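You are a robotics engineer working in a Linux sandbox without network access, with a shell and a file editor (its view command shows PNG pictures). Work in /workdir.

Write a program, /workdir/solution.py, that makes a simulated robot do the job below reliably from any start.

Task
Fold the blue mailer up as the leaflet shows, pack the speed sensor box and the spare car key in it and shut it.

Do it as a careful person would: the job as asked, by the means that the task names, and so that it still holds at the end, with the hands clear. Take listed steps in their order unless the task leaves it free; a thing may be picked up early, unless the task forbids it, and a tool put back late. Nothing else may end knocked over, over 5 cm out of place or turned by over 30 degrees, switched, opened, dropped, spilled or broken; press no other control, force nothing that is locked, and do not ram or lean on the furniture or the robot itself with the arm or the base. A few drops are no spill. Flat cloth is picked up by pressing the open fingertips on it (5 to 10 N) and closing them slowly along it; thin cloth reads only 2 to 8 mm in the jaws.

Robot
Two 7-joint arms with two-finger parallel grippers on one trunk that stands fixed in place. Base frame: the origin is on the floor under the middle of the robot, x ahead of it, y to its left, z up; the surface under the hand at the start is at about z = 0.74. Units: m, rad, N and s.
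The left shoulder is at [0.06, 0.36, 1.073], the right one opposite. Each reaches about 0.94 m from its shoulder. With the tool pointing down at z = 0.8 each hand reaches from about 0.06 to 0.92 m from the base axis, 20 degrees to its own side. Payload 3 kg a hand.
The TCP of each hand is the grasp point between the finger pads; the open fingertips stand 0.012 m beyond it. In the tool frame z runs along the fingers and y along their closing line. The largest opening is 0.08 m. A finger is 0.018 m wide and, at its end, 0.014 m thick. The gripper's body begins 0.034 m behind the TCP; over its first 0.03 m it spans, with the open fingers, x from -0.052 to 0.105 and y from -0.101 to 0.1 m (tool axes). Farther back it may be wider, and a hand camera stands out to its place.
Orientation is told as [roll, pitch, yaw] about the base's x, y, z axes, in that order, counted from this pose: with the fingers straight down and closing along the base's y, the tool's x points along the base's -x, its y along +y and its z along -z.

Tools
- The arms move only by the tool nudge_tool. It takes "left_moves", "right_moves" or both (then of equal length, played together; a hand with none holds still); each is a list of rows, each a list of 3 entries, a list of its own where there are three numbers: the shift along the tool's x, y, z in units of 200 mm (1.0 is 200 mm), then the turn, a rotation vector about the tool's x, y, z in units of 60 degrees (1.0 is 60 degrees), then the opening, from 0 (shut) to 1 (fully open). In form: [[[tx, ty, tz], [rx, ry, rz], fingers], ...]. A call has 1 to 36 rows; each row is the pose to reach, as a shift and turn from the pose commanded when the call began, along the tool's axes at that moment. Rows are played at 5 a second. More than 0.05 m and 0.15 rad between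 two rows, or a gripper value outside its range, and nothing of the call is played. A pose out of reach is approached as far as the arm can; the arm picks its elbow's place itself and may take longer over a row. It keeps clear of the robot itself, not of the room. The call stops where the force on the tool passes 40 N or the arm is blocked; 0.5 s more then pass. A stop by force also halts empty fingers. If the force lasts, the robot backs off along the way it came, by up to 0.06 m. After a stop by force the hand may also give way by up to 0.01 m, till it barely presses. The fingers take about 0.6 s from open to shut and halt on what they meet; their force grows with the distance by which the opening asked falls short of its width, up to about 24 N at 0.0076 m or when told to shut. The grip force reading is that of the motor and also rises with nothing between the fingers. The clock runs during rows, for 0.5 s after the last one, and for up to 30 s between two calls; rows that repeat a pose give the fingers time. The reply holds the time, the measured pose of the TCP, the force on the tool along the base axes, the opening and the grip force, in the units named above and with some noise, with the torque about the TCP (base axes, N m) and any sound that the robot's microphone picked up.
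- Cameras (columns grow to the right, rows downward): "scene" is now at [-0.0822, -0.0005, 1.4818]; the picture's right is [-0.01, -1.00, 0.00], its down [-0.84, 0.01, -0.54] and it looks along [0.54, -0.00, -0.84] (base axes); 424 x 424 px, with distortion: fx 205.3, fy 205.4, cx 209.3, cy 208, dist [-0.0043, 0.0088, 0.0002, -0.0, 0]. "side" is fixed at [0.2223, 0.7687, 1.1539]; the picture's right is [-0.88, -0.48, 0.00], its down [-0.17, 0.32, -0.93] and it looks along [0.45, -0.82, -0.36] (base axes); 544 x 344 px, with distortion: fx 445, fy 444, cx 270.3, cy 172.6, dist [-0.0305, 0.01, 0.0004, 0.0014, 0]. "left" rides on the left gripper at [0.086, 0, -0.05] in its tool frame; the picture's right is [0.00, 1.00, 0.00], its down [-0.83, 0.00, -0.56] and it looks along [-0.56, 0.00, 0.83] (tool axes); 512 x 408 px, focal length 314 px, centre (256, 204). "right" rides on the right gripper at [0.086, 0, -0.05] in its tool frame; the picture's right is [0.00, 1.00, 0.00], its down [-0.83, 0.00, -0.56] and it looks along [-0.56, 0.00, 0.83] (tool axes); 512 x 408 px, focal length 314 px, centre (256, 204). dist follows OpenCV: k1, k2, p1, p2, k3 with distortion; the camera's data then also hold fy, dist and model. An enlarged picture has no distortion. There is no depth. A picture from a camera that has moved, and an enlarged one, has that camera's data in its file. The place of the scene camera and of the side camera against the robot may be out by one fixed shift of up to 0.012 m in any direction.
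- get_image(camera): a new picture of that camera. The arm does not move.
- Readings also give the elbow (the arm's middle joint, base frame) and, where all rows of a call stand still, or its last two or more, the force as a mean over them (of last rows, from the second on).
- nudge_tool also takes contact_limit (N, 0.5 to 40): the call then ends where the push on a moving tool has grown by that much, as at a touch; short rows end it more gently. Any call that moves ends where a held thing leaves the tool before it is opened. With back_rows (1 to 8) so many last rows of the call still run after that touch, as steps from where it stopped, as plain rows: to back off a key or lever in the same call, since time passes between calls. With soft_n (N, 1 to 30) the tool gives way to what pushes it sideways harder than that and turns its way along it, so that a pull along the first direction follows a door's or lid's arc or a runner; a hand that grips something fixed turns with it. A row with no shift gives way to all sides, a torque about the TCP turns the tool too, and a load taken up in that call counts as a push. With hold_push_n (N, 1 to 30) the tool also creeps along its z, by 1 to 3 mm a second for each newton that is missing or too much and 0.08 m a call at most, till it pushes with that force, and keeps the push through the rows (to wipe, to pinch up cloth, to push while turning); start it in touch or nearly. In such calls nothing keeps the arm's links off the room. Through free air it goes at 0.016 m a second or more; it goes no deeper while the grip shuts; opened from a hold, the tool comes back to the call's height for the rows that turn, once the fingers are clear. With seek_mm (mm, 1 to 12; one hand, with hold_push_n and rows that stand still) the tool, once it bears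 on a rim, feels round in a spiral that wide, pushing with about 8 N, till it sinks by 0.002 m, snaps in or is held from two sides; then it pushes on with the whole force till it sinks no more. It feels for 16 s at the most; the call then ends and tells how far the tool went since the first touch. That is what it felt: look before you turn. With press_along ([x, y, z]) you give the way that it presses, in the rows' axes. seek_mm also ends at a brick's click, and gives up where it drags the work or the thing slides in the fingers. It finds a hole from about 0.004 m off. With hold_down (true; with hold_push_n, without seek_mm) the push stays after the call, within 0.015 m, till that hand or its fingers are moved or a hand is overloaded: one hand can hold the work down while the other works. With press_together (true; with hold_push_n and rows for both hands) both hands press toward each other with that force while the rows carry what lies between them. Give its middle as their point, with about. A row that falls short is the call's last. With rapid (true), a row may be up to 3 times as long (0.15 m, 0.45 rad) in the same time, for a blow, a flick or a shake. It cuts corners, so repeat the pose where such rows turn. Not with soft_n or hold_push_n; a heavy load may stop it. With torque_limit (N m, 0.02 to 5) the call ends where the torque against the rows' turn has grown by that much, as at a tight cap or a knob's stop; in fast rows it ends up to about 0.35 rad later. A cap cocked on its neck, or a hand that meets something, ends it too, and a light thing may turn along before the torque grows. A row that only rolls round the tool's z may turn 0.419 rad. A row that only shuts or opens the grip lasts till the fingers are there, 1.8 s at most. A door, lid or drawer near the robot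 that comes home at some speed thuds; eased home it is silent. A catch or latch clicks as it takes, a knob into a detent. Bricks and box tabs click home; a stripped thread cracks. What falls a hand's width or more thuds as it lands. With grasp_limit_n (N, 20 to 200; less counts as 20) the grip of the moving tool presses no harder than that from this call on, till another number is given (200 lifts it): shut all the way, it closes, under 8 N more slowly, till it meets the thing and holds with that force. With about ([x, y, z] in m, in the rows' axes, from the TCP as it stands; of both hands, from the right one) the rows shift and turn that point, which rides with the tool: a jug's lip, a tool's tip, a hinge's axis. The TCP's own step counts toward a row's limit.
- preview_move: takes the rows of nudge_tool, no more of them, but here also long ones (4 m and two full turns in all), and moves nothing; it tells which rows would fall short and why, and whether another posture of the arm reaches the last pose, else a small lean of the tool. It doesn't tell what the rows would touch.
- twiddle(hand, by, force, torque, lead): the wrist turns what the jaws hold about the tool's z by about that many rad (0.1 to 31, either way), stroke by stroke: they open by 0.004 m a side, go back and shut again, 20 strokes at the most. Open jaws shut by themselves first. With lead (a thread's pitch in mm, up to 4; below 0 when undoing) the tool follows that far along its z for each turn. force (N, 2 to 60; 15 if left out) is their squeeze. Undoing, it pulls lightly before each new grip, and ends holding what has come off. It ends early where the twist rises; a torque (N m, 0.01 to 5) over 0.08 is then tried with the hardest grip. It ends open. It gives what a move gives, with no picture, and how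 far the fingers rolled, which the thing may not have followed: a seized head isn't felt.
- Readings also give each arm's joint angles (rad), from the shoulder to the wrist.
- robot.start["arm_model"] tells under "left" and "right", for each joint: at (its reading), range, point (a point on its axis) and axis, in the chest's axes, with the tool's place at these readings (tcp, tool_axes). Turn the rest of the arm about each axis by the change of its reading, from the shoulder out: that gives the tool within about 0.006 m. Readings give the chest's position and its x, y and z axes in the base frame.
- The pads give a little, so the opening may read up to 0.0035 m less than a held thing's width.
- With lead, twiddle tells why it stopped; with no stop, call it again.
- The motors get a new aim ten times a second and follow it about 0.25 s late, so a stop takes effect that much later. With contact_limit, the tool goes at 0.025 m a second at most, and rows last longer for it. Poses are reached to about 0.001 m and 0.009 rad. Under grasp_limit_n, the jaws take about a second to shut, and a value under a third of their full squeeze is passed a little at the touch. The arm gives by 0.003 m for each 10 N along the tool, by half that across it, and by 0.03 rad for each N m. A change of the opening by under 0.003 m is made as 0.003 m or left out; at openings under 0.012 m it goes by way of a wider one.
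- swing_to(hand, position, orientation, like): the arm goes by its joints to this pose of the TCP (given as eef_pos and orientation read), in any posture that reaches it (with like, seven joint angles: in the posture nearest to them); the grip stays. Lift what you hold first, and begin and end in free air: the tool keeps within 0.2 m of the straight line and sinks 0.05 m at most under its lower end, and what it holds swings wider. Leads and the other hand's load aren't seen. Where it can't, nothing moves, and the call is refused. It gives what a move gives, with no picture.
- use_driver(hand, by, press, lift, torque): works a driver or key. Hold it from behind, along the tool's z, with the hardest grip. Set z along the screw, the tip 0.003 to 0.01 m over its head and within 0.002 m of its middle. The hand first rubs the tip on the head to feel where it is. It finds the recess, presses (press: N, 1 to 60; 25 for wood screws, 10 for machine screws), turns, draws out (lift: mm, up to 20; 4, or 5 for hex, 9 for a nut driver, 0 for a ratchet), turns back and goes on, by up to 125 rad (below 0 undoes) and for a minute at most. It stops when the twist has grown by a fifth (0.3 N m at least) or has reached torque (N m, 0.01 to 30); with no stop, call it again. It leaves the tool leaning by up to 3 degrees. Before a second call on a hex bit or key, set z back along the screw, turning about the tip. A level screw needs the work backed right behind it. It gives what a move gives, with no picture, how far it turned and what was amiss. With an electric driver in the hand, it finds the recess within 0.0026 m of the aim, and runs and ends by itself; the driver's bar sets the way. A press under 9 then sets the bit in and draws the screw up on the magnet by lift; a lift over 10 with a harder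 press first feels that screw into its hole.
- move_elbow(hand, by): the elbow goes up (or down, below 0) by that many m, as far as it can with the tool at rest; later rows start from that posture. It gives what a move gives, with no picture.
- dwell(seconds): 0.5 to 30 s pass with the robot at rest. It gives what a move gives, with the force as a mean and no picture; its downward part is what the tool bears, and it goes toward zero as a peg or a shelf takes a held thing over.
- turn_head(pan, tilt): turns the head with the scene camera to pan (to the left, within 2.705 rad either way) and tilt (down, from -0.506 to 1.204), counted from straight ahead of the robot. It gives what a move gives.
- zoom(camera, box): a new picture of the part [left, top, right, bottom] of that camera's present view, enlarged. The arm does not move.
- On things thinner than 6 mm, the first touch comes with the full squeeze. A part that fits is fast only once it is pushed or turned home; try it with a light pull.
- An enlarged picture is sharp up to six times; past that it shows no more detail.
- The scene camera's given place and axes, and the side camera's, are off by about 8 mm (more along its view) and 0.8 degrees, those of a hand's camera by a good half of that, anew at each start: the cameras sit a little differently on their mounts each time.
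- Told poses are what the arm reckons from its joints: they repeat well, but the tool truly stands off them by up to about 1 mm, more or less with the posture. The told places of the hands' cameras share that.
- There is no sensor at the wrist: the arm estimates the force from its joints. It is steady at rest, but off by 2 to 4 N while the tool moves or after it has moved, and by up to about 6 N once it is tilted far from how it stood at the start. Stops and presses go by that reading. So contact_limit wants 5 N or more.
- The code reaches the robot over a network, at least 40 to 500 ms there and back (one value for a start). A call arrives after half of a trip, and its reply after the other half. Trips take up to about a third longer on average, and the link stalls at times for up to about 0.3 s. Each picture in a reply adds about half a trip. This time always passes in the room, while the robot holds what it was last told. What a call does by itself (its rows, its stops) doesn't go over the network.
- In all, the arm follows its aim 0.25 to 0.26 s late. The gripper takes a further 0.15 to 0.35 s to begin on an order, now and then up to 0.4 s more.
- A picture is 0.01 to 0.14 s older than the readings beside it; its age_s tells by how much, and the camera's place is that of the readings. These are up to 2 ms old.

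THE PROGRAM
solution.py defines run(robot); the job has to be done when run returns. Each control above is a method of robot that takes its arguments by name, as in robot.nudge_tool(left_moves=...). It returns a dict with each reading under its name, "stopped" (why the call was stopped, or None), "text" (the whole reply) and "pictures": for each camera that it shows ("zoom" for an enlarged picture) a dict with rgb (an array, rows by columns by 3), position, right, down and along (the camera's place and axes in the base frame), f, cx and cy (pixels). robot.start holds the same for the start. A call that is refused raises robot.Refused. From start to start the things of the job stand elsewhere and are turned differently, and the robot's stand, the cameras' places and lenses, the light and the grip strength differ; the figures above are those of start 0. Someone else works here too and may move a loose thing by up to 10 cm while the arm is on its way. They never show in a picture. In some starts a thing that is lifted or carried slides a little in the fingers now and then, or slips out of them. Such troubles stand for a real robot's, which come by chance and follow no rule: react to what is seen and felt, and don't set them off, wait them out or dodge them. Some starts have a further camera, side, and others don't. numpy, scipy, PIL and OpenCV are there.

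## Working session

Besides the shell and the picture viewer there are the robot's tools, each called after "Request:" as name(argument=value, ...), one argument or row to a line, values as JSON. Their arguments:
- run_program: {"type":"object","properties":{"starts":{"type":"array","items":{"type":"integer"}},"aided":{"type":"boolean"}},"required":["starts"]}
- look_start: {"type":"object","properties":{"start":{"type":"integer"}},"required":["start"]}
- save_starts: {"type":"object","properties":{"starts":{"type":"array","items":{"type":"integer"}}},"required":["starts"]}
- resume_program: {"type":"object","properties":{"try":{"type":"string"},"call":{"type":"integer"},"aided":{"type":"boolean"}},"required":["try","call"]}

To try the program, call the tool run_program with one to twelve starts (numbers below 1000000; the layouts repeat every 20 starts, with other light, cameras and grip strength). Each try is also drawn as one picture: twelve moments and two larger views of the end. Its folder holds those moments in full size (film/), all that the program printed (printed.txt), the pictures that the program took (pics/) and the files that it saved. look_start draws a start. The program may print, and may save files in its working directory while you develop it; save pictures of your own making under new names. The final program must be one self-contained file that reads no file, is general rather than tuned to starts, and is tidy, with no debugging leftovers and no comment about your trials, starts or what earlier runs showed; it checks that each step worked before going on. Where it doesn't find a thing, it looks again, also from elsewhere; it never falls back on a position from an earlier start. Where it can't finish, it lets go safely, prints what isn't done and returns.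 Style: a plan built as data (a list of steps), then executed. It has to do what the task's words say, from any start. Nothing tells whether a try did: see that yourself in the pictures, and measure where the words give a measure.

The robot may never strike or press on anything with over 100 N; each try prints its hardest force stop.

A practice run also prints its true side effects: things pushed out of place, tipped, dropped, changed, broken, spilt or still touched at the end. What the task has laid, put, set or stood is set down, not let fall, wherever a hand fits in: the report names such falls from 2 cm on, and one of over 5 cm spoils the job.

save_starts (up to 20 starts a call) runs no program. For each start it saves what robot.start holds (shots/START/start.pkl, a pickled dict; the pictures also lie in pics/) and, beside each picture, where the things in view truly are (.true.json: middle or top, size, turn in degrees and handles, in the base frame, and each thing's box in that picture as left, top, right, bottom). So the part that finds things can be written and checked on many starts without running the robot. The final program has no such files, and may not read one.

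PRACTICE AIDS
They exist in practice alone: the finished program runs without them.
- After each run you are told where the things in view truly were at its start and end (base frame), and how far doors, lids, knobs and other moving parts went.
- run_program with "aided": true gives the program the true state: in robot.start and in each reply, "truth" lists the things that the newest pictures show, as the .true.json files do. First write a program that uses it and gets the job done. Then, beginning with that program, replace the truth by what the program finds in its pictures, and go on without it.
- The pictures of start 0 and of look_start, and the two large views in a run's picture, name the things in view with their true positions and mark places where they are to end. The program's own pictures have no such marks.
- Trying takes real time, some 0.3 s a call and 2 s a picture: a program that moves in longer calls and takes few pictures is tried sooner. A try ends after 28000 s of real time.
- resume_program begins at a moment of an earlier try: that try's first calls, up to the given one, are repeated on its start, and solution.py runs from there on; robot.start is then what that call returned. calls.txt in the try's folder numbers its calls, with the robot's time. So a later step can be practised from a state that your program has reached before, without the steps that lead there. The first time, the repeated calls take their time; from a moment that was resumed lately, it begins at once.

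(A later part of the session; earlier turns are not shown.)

```bash
cd /workdir && wc -l src/*.py && cat dev/mk.py
```

```text
  224 src/core.py
   97 src/model.py
  703 src/steps.py
  253 src/vision.py
 1277 total
"""mk.py 'python body of test(job)' | file.py  [run mark]: builds solution.py = src parts + harness + experiment"""
import sys,pickle,glob,os
s=''.join(open('/workdir/src/%s.py'%n).read() for n in('core','model','vision','steps'))+open('/workdir/dev/harness.py').read()
if len(sys.argv)>2:
    d=glob.glob('/workdir/runs/%s'%(sys.argv[2] if '_' in sys.argv[2] else '%03d_*'%int(sys.argv[2])))[0]
    n,blob=pickle.load(open(d+'/state.pkl','rb'))[sys.argv[3]]; print('resume',os.path.basename(d),'call',n)
    s=s.replace('RESUME=None','RESUME=%r'%blob).replace('NCALL=0','NCALL=%d'%n)
s+=open(sys.argv[1]).read() if os.path.exists(sys.argv[1]) else 'def test(job):\n    '+sys.argv[1]+'\n'
compile(s,'solution.py','exec'); open('/workdir/solution.py','w').write(s)
```

```bash
cd /workdir && cat src/core.py
```

```text
import re
from collections import namedtuple
from contextlib import suppress
from functools import lru_cache

import cv2
import numpy as np
from scipy.spatial.transform import Rotation
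from scipy.stats import theilslopes

# Lengths are in mm and angles in degrees; heights count from the table top.
TABLE = np.array([0.0, 0.0, 740.0])
TIP = np.array([0.0, 0.0, 12.5])          # fingertips, in the tool frame
DOWN = np.diag([-1.0, 1.0, -1.0])         # tool axes with the fingers straight down
X, Y, Z = np.eye(3)
HAND = {1: "left", -1: "right"}
SQUEEZE = 20                              # N; a harder grip crushes the sensor's carton
STIFFNESS = 3.0                           # N per mm along the tool


class Trouble(Exception):
    """A step did not go as planned."""


class OutOfReach(Trouble):
    """A hand fell short of its pose."""


def vec(*values):
    return np.array(values, float)


def turn(axis, degrees):
    return Rotation.from_rotvec(np.radians(degrees) * np.asarray(axis, float)).as_matrix()


def sin(degrees):
    return np.sin(np.radians(degrees))


def cos(degrees):
    return np.cos(np.radians(degrees))


def wrap(degrees, period=360.0):
    return (degrees + period / 2) % period - period / 2


def span(first, last, step):
    return np.linspace(first, last, int(np.ceil(abs(last - first) / step)) + 1)


# ---------------------------------------------------------------- hand poses
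# A pose is [x, y, z, lean x, lean y, yaw, opening]: the point between the
# fingertips, the way the wrist leans, the turn about the tool and the jaw gap.

def axes(p):
    return turn((-p[4], p[3], 0), 1) @ turn(Z, p[5]) @ DOWN


def pose(x, y, z, lean=(0, 0), yaw=0, gap=0, point=(0, 0, 0)):
    """The pose that puts a point of the hand (tool axes, from the tips) at x, y, z."""
    p = vec(x, y, z, *lean, yaw, gap)
    p[:3] -= axes(p) @ vec(*point)
    return p


def pose_of(tips, frame, near_yaw, gap):
    up = -frame[:, 2]
    lean = up[:2] / max(np.hypot(*up[:2]), 1e-9) * np.degrees(np.arccos(np.clip(up[2], -1, 1)))
    level = turn((lean[1], -lean[0], 0), 1) @ frame @ DOWN
    yaw = near_yaw + wrap(np.degrees(np.arctan2(level[1, 0], level[0, 0])) - near_yaw)
    return vec(*tips, *lean, yaw, gap)


def swung(p, axis, degrees, pivot):
    """A pose turned about an axis through pivot."""
    spin = turn(axis, degrees)
    return pose_of(vec(*pivot) + spin @ (p[:3] - pivot), spin @ axes(p), p[5], p[6])


def shifted(p, x=0, y=0, z=0, back=0, gap=None):
    q = p + vec(x, y, z, 0, 0, 0, 0)
    q[:3] -= back * axes(p)[:, 2]
    q[6] = p[6] if gap is None else gap
    return q


def in_reach(side, p):
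    """Whether a hand that points down gets to a place on the table."""
    return np.linalg.norm(p[:2] - (60, side * 360)) < 785


def placed(site, p, side=1):
    """A pose given in the frame at site (x, y, heading), mirrored for side -1."""
    p = p * vec(1, side, 1, 1, side, side, 1)
    spin = turn(Z, site[2])[:2, :2]
    return vec(*(site[:2] + spin @ p[:2]), p[2], *(spin @ p[3:5]), p[5] + site[2], p[6])


def legs_at(site, side, legs):
    """Poses placed at site, with the speeds between them left as they are."""
    return [leg if np.isscalar(leg) else placed(site, leg, side) for leg in legs]


class Rig:
    """Both arms, driven through poses; hands are named by their side, 1 or -1."""

    def __init__(self, robot):
        self.robot = robot
        self.reading = robot.start
        self.clicks = 0
        self.aim = {side: self.measured(side, 0) for side in HAND}

    def tool(self, side):
        """Measured axes and TCP of a hand."""
        name = HAND[side]
        spin = Rotation.from_euler("xyz", self.reading[name + "_orientation"]).as_matrix()
        return spin @ DOWN, 1000 * vec(*self.reading[name + "_eef_pos"]) - TABLE

    def measured(self, side, near_yaw):
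        frame, tcp = self.tool(side)
        return pose_of(tcp + frame @ TIP, frame, near_yaw, self.gap(side))

    def gap(self, side):
        return 1000 * self.reading[HAND[side] + "_opening"]

    def force(self, side):
        name = HAND[side]
        return vec(*self.reading.get(name + "_mean force", self.reading[name + "_contact_force"]))

    def limbs(self):
        """Capsules (end, end, radius) that cover both arms."""
        for side, name in HAND.items():
            frame, tcp = self.tool(side)
            jaw = self.gap(side) / 2 + 7
            roll = turn(Z, side * np.degrees(self.reading[name + "_joint angles"][6]))
            wrist = roll @ (88, 0, -207)
            for first, last, radius in (((0, jaw, 0), (0, jaw, -30), 22), ((0, -jaw, 0), (0, -jaw, -30), 22),
                                        ((0, -80, -65), (0, 80, -65), 48), ((86, 0, -55), (-25, 0, -110), 42),
                                        ((0, 0, -130), (0, 0, -250), 68), (wrist - 75 * roll[:, 1], wrist + 75 * roll[:, 1], 70)):
                yield tcp + frame @ first, tcp + frame @ last, radius
            yield tcp + frame @ wrist, 1000 * vec(*self.reading[name + "_elbow"]) - TABLE, 105

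    def lag(self, side):
        """How far the hand stands from its aim."""
        return self.measured(side, self.aim[side][5])[:3] - self.aim[side][:3]

    def settle(self, side):
        """Takes the measured pose of a hand as its aim, as the robot does after a stop."""
        self.aim[side][:6] = self.measured(side, self.aim[side][5])[:6]

    def home(self, side, elbow_out=0.35):
        """Gives a free hand its aim anew as an absolute pose, with the elbow up and turned out by that many rad."""
        p = self.aim[side]
        self.reading = self.robot.swing_to(
            hand=HAND[side], position=((shifted(p, back=TIP[2])[:3] + TABLE) / 1000).tolist(),
            orientation=Rotation.from_matrix(axes(p) @ DOWN).as_euler("xyz").tolist(),
            like=[-elbow_out, -0.15, elbow_out, 2.5, 0.0, 0.8, 0.0])

    def rows(self, side, poses, speed):
        rows, last = [], self.aim[side]
        for p in poses:
            shift = np.linalg.norm(shifted(p, back=TIP[2])[:3] - shifted(last, back=TIP[2])[:3])
            swing = np.linalg.norm(p[3:5] - last[3:5]) + abs(p[5] - last[5])
            count = max(1, int(np.ceil(max(shift / (speed / 5), swing / 8.2) - 1e-6)))
            rows += [last + (p - last) * (i + 1) / count for i in range(count)]
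            last = p
        return rows

    def play(self, paths, carrying=False):
        """Plays rows for one or both hands. Only a hand that is carrying minds what leaves its fingers."""
        length = max(map(len, paths.values()))
        paths = {side: rows + rows[-1:] * (length - len(rows)) for side, rows in paths.items()}
        while length := len(next(iter(paths.values()))):
            count = min(length, 36)
            while any(abs(rows[count - 1][3:6] - self.aim[side][3:6]).sum() > 170 for side, rows in paths.items()):
                count -= 1
            moves = {HAND[side] + "_moves": [self.row(side, p) for p in rows[:count]] for side, rows in paths.items()}
            self.reading = self.robot.nudge_tool(**moves, grasp_limit_n=SQUEEZE)
            self.clicks += "heard: click" in self.reading["text"]
            stop = self.reading["stopped"] or next(
                (line for line in self.reading["text"].splitlines() if "out of reach" in line), None)
            if stop:
                count = min(count, int((re.findall(r"row (\d+)", stop) or [count])[0]))
            for side, rows in paths.items():
                self.aim[side] = rows[count - 1].copy()
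                if stop:
                    self.settle(side)
            if not stop:
                paths = {side: rows[count:] for side, rows in paths.items()}
            elif "left the tool" in stop and not carrying:
                paths = {side: [self.aim[side] + (rows[count - 1] - self.aim[side]) * share for share in (1 / 3, 2 / 3, 1)]
                         + rows[count:] for side, rows in paths.items()}
            else:
                raise (OutOfReach if "out of reach" in stop else Trouble)(stop)

    def row(self, side, p):
        start, frame = shifted(self.aim[side], back=TIP[2])[:3], axes(self.aim[side])
        return [((shifted(p, back=TIP[2])[:3] - start) @ frame / 200).tolist(),
                (Rotation.from_matrix(frame.T @ axes(p)).as_rotvec(degrees=True) / 60).tolist(),
                float(np.clip(p[6] / 80, 0, 1))]

    def move(self, side, *legs, carrying=False):
        """Moves through legs: poses, each with the last speed (mm/s) named before it."""
        self.play({side: self.route(side, legs)}, carrying)

    def move_both(self, legs):
        self.play({side: self.route(side, own) for side, own in legs.items()})

    def route(self, side, legs):
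        rows, start, speed = [], self.aim[side], 220
        for leg in legs:
            if np.isscalar(leg):
                speed = leg
            else:
                rows += self.rows(side, [leg], speed)
                self.aim[side] = leg
        self.aim[side] = start
        return rows

    def wait(self, seconds):
        self.reading = self.robot.dwell(seconds=seconds)
```

```bash
cd /workdir && cat src/model.py src/vision.py
```

```text
# ---------------------------------------------------------------- the mailer
# Its frame lies in the middle of the floor panel: u toward the lid, v to the left.
CARD = 3.0
HALF_DEPTH = 51.5
CENTROID = vec(55, 0)                     # of the flat blank

Item = namedtuple("Item", "name size colour")
SENSOR = Item("speed sensor box", (100, 40, 20), "green")
KEY = Item("spare car key", (68, 36, 16), "black")


def rect(u0, u1, v0, v1):
    return [(u0, v0), (u1, v0), (u1, v1), (u0, v1)]


def mailer_panels():
    """For each panel of the flat blank: its parent, a point and the axis of its crease, its outline."""
    panels = {
        "floor": (None, None, None, rect(-51.5, 51.5, -88.2, 88.2)),
        "front": ("floor", (-51.5, 0), Y, rect(-113, -51.5, -84.7, 84.7)),
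        "back": ("floor", (51.5, 0), -Y, rect(51.5, 112, -84.7, 84.7)),
        "lid": ("back", (112, 0), -Y, rect(112, 212, -77, 77)),
        "flap": ("lid", (212, 0), -Y, [(212, -72), (247, -72), (260, -67), (266.5, -54),
                                       (266.5, 54), (260, 67), (247, 72), (212, 72)]),
    }
    ear = [(53.2, 84.7), (110, 84.7), (110, 107), (94.5, 132), (53.2, 132)]
    wing = [(114, 77), (120, 95), (135, 113), (158, 128), (188, 128), (207, 77)]
    for side, name in HAND.items():
        for part, parent, crease, outline in (
                ("front ear", "front", 84.7, [(-u, v) for u, v in ear]),
                ("back ear", "back", 84.7, ear),
                ("wing", "lid", 77, wing),
                ("outer", "floor", 88.2, rect(-52.5, 52.5, 88.2, 149.5)),
                ("top", name + " outer", 149.5, rect(-48, 48, 149.5, 156)),
                ("inner", name + " top", 156, [(-48, 156), (48, 156), (45.5, 215.5), (-45.5, 215.5)])):
            panels[f"{name} {part}"] = (parent, (0, side * crease), side * X, [(u, side * v) for u, v in outline])
    return panels


PANELS = mailer_panels()


def panel_frames(folds):
    """Rotation and shift that take each panel from the flat blank to its folded place."""
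    frames = {}
    for name, (parent, point, axis, _) in PANELS.items():
        if parent is None:
            frames[name] = np.eye(3), np.zeros(3)
            continue
        spin, pivot = turn(axis, folds.get(name, 0)), vec(*point, CARD / 2)
        outer_spin, outer_shift = frames[parent]
        frames[name] = outer_spin @ spin, outer_shift + outer_spin @ (pivot - spin @ pivot)
    return frames


def touching(point, normal, lean=(0, 0), yaw=0, gap=0, finger=0):
    """The pose in which a fingertip (finger 1 or -1; 0 for both) touches a face at point."""
    way = axes(pose(0, 0, 0, lean, yaw)).T @ normal
    half_width = 7 if finger else 14 + gap / 2
    depth = 6 * abs(way[0]) + 3 * np.hypot(way[0], way[2]) + half_width * abs(way[1]) + 12 * max(way[2], 0)
    return pose(*(point + depth * normal), lean, yaw, gap, point=(0, finger * (gap / 2 + 7), -3))


def behind(folds, panel, u, v, **hand):
    """The pose in which a fingertip touches the outer face of a panel at u, v of the flat blank."""
    spin, shift = panel_frames(folds)[panel]
    return touching(spin @ vec(u, v, 0) + shift, -spin[:, 2], **hand)


def blend(first, last, share):
    share = np.clip(share, 0, 1)
    return vec(*first) * (1 - share) + vec(*last) * share


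def on_front_wall(angle, gap, depth=20, v=-50, out=32):
    """The pose in which the right hand, leaning out to its side, has the front wall between its pads."""
    upright = pose(-HALF_DEPTH, v, 63 - depth, (0, -out), 90, gap)
    return swung(upright, Y, angle - 90, (-HALF_DEPTH, 0, CARD / 2))


SIDE_GRIP = pose(-18, -85, 44, lean=(-33, 0), gap=36)


def spot(site, point):
    """Where a point of the frame at site lies on the table."""
    return site[:2] + turn(Z, site[2])[:2, :2] @ point


def within(site, point):
    """Where a point of the table lies in the frame at site."""
    return (point[:2] - site[:2]) @ turn(Z, site[2])[:2, :2]


def apart(site, other):
    """How far two sites differ, in mm at 100 mm from their middle."""
    return np.linalg.norm(site[:2] - other[:2]) + 100 * abs(np.radians(wrap(site[2] - other[2])))

# ---------------------------------------------------------------- seeing
# Things are measured by drawing them as a camera would see them and
# adjusting the drawing till it covers the right colours in the picture.
WOOD = vec(125, 100, 73)                  # the table top under white light
MAP_CORNER, MAP_SIZE = vec(250, -560), vec(760, 1120)
FINE = 2                                  # drawings have this many pixels to one of the picture


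class View:
    """A picture, sorted by colour, with its camera and the part of it that the arms leave free."""

    def __init__(self, picture, error=np.zeros(6), limbs=(), rows=None):
        rgb = cv2.GaussianBlur(picture["rgb"][:rows].astype(np.float32), (0, 0), 0.6)
        warm = rgb[..., 0] > 1.3 * rgb[..., 2] + 4
        if warm.mean() < 0.02:
            raise Trouble("the table is not in view")
        red, green, blue = cv2.split((rgb * WOOD / np.median(rgb[warm], 0)).astype(np.float32))
        cool = (blue - red) / (blue + red + 12)
        self.blue = np.clip((cool - 0.09) / 0.16, 0, 1) * (blue > green)
        self.wood = np.clip((-cool - 0.05) / 0.12, 0, 1)
        self.foreign = (1 - self.wood) * (1 - self.blue)
        self.green = (green > 1.25 * red + 4) & (green > blue)
        self.light = green
        self.picture = picture
        self.correct(error)
        hidden = self.canvas()
        for *ends, radius in limbs:
            beads = np.linspace(*ends, 12)
            for centre, depth in zip(self.project(beads), (beads - self.eye) @ self.frame[2]):
                if depth > radius:
                    cv2.circle(hidden, tuple(map(int, FINE * centre)), int(FINE * radius * picture["f"] / depth), 255, -1)
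        self.free = 1 - self.shrunk(hidden)

    def correct(self, error):
        """Puts the camera off its told place by error: a shift and a turn in its own axes."""
        told = np.array([self.picture[key] for key in ("right", "down", "along")])
        self.eye = 1000 * vec(*self.picture["position"]) - TABLE + error[:3] @ told
        self.frame = turn(error[3:], 1) @ told

    def project(self, points):
        local = (points - self.eye) @ self.frame.T
        return local[..., :2] / np.maximum(local[..., 2:], 1) * self.picture["f"] + (self.picture["cx"], self.picture["cy"])

    def leave_out(self, other, layer):
        """Disregards what a layer marks in another view from the same place."""
        rows, columns = np.indices(self.blue.shape) + 0.5
        rays = np.dstack([columns - self.picture["cx"], rows - self.picture["cy"], np.full(rows.shape, self.picture["f"])])
        pixels = other.project(self.eye + rays @ self.frame) - 0.5
        self.free *= 1 - cv2.remap(layer, pixels.astype(np.float32), None, cv2.INTER_LINEAR)

    def canvas(self):
        return np.zeros(FINE * np.array(self.blue.shape), np.uint8)

    def shrunk(self, canvas):
        return cv2.resize(canvas, self.blue.shape[::-1], interpolation=cv2.INTER_AREA).astype(np.float32) / 255

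    def paint(self, canvas, points, value):
        """Fills the outline of a convex body."""
        corners = np.round(16 * (FINE * self.project(points) - 0.5)).astype(np.int32)
        cv2.fillConvexPoly(canvas, cv2.convexHull(corners), value, shift=4)

    def from_above(self, layer, step, height=0):
        """A layer of the picture as a map of the table, with x down its rows and y along them."""
        x, y = np.meshgrid(*[np.arange(0, size, step) for size in MAP_SIZE], indexing="ij")
        pixels = self.project(np.dstack([x + MAP_CORNER[0], y + MAP_CORNER[1], np.full(x.shape, height)])) - 0.5
        return cv2.remap(layer.astype(np.float32), pixels.astype(np.float32), None, cv2.INTER_LINEAR)


def cut_edges():
    """For each panel, short pieces of its rim that are no creases: their ends and outward normals."""
    outlines = {name: np.array(panel[3], np.float32) for name, panel in PANELS.items()}
    edges = {}
    for name, outline in outlines.items():
        pieces = []
        for first, last in zip(outline, np.roll(outline, -1, 0)):
            length = np.linalg.norm(last - first)
            normal = vec(last[1] - first[1], first[0] - last[0]) / length
            normal *= np.sign(normal @ (first - outline.mean(0)))
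            ends = np.linspace(first, last, int(length / 8) + 2)
            for a, b in zip(ends, ends[1:]):
                beyond = tuple(map(float, (a + b) / 2 + 0.5 * normal))
                if all(cv2.pointPolygonTest(other, beyond, False) < 0 for other in outlines.values()):
                    pieces.append([(*a, 0), (*b, 0), (*b, CARD), (*a, CARD), (*normal, 0)])
        edges[name] = np.array(pieces).reshape(-1, 5, 3)
    return edges


CUT_EDGES = cut_edges()


def draw_mailer(view, site, folds):
    """Where the view shows blue card: on the panels, but not on their cut edges."""
    canvas, heading = view.canvas(), turn(Z, site[2])
    frames = {name: (heading @ spin, heading @ shift + (site[0], site[1], 0))
              for name, (spin, shift) in panel_frames(folds).items()}
    pieces = []
    for name, (spin, shift) in frames.items():
        corners = np.array([(u, v, w) for u, v in PANELS[name][3] for w in (0, CARD)]) @ spin.T + shift
        view.paint(canvas, np.maximum(corners, (-np.inf, -np.inf, CARD)), 255)
        own = CUT_EDGES[name] @ spin.T
        own[:, :4] += shift
        pieces.append(own[np.einsum("ij,ij->i", own[:, 4], view.eye - own[:, 0]) > 0])
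    pieces = np.concatenate(pieces)
    middles = pieces[:, :4].mean(1) + 0.5 * pieces[:, 4]
    shown = np.ones(len(pieces), bool)
    for name, (spin, shift) in frames.items():
        near, far = (middles - shift) @ spin - CARD / 2 * Z, (view.eye - shift) @ spin - CARD / 2 * Z
        crossing = near[:, :2] + (far - near)[:, :2] * near[:, 2:] / (near[:, 2:] - far[2])
        outline = np.array(PANELS[name][3])
        along, out = np.roll(outline, -1, 0) - outline, crossing[:, None] - outline
        hand = along[:, 0] * out[..., 1] - along[:, 1] * out[..., 0]
        shown &= ~((near[:, 2] * far[2] < 0) & ((hand > 0).all(1) | (hand < 0).all(1)))
    for piece in pieces[shown]:
        view.paint(canvas, piece[:4], 0)
    return view.shrunk(canvas)


def draw_block(view, site, size):
    canvas = view.canvas()
    corners = np.array([(x, y, z) for x in (-0.5, 0.5) for y in (-0.5, 0.5) for z in (0, 1)]) * size
    view.paint(canvas, corners @ turn(Z, site[2]).T + (site[0], site[1], 0), 255)
    return view.shrunk(canvas)


def align(differences, guess, spread, nudge, scales=(8, 4, 2, 1)):
    """The values near guess (within about spread) that make the difference pictures smallest.

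    A change of a value by its nudge moves the drawing by about a pixel."""
    def misfit(values, scale):
        small = [cv2.resize(image, None, fx=1 / scale, fy=1 / scale, interpolation=cv2.INTER_AREA)
                 for image in differences(values)]
        return np.concatenate([scale * cv2.GaussianBlur(image, (0, 0), 1).ravel() for image in small]
                              + [2 * (values - guess) / spread])

    values = guess.copy()
    for scale in scales:
        for _ in range(4):
            steps = np.diag(nudge * scale / 2)
            slopes = np.array([(misfit(values + step, scale) - misfit(values - step, scale)) / 2 for step in steps])
            change = -np.linalg.solve(slopes @ slopes.T, slopes @ misfit(values, scale))
            values = values + np.clip(change, -4, 4) @ steps
            if abs(change).max() < 0.5:
                break
    return values


def search_mailer(view, folds, headings):
    """The rough site of the mailer anywhere on the table."""
    step, reach, middle = 4, 70, vec(590, 0)
    row, column = ((middle - MAP_CORNER) / step).astype(int)
    table = np.pad(view.from_above((2 * view.blue - 1) * view.free, step), reach)
    found = []
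    for heading in headings:
        drawing = view.from_above(draw_mailer(view, (*middle, heading), folds), step)
        pattern = drawing[row - reach:row + reach + 1, column - reach:column + reach + 1]
        _, score, _, place = cv2.minMaxLoc(cv2.matchTemplate(table, pattern, cv2.TM_CCORR))
        found.append((score, *(MAP_CORNER + step * vec(*place[::-1])), heading))
    return vec(*max(found)[1:])


def mismatch(view, drawing):
    """The share of a drawing of the mailer that lies on bare wood."""
    return (drawing * view.wood * view.free).sum() / max((drawing * view.free).sum(), 1)


def fit_mailer(view, site, folds, loose):
    """The site and the folds that fit the view; loose maps each fold in doubt to the angles that it may have."""
    names = list(loose)

    def differences(values):
        drawing = draw_mailer(view, values[:3], {**folds, **dict(zip(names, values[3:]))})
        return [(drawing - view.blue) * view.free]

    values = vec(*site, *[folds.get(name, 0) for name in names])
    spread, nudge = vec(30, 30, 10, *[10] * len(names)), vec(1, 1, 0.4, *[1] * len(names))
    for scales in ((8, 4), (2, 1)):
        for index, name in enumerate(names, 3):
            trials = [np.where(np.arange(len(values)) == index, angle, values) for angle in (values[index], *loose[name])]
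            values = min(trials, key=lambda trial: (cv2.GaussianBlur(differences(trial)[0], (0, 0), 2) ** 2).sum())
        values = align(differences, values, spread, nudge, scales)
    return values[:3], {**folds, **dict(zip(names, values[3:]))}


def other_blue(view, site):
    """What is blue in a view of the flat blank without being the blank, such as the leaflet's drawings."""
    blank = cv2.dilate(draw_mailer(view, site, {}), np.ones((9, 9), np.uint8))
    return cv2.dilate(np.float32((view.blue > 0.2) & (blank == 0)), np.ones((3, 3), np.uint8))


def find_edge(view):
    """The x of the table's front edge: where its dark face ends and its top begins."""
    wood, light = view.from_above(view.wood, 1), view.from_above(view.light, 1)
    blue = view.from_above(view.blue, 1)
    edges = []
    for y in range(-360, 360, 40):
        strip = np.s_[:, int(y - MAP_CORNER[1]):int(y - MAP_CORNER[1]) + 40]
        start = np.argmax(np.convolve(wood[strip].mean(1) > 0.6, np.ones(40), "valid") > 39)
        if start and blue[strip][start - 10:start + 50].max() < 0.5:
            rise = np.gradient(np.median(light[strip], 1))[start + 6:start + 40]
            edges.append((y + 20, MAP_CORNER[0] + start + 6 + np.argmax(rise)))
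    if len(edges) < 5:
        raise Trouble("the table's edge is not in view")
    return theilslopes(*np.array(edges).T[::-1], method="joint").intercept


def find_item(view, item, edge):
    """The site of an item that the view shows on the table or in the mailer, else None."""
    step, height = 2, item.size[2] / 2
    spots = view.from_above(view.foreign * view.free, step, height) > 0.5
    spots[:int((edge + 10 - MAP_CORNER[0]) / step)] = False
    spots = cv2.morphologyEx(spots.astype(np.uint8), cv2.MORPH_OPEN, np.ones((7, 7), np.uint8))
    green, dark = view.from_above(view.green, step, height), view.from_above(view.light < 70, step, height)
    count, labels = cv2.connectedComponents(spots)
    found = []
    for label in range(1, count):
        patch = labels == label
        (x, y), sides, angle = cv2.minAreaRect((np.argwhere(patch) * step + MAP_CORNER).astype(np.float32))
        doubt = abs(max(sides) - item.size[0] - 3) + abs(min(sides) - item.size[1] - 5)
        colour = "green" if green[patch].mean() > 0.12 else "black" if dark[patch].mean() > 0.4 else None
        if doubt < 28 and colour == item.colour:
            found.append((doubt, x, y, angle + 90 * (sides[1] > sides[0])))
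    if not found:
        return None
    return align(lambda site: [(draw_block(view, site, item.size) - view.foreign) * view.free],
                 vec(*min(found)[1:]), vec(20, 20, 20), vec(1, 1, 1.5), (4, 2, 1))


def calibrate(views, sites):
    """How each camera sits off its told place, from its views of the flat blank and the sites seen in them."""
    cameras, site = list(views), sites["left"]
    guess = [site] + [vec(*views[name][0].frame @ (*(site - sites[name])[:2], 0), 0, 0, 0) for name in cameras]
    spread = [vec(20, 20, 5)] + [vec(6, 6, 8, 0.6, 0.6, 0.6) * (2 if name == "scene" else 1) for name in cameras]
    nudge = [vec(1, 1, 0.4)] + [vec(1, 1, 3, 0.1, 0.1, 0.4) for name in cameras]

    @lru_cache(maxsize=12)
    def seen_by(name, site, error):
        for view in views[name]:
            view.correct(vec(*error))
        return [(draw_mailer(view, site, {}) - view.blue) * view.free for view in views[name]]

    def differences(values):
        for name, error in zip(cameras, values[3:].reshape(-1, 6)):
            yield from seen_by(name, tuple(values[:3]), tuple(error))

    values = align(differences, *map(np.concatenate, (guess, spread, nudge)))
    site, errors = values[:3], dict(zip(cameras, values[3:].reshape(-1, 6)))
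    for name, error in errors.items():
        for view in views[name]:
            view.correct(error)
            if mismatch(view, draw_mailer(view, site, {})) > 0.008:
                raise Trouble("the cameras disagree on where the blank lies")
    return site, errors
```

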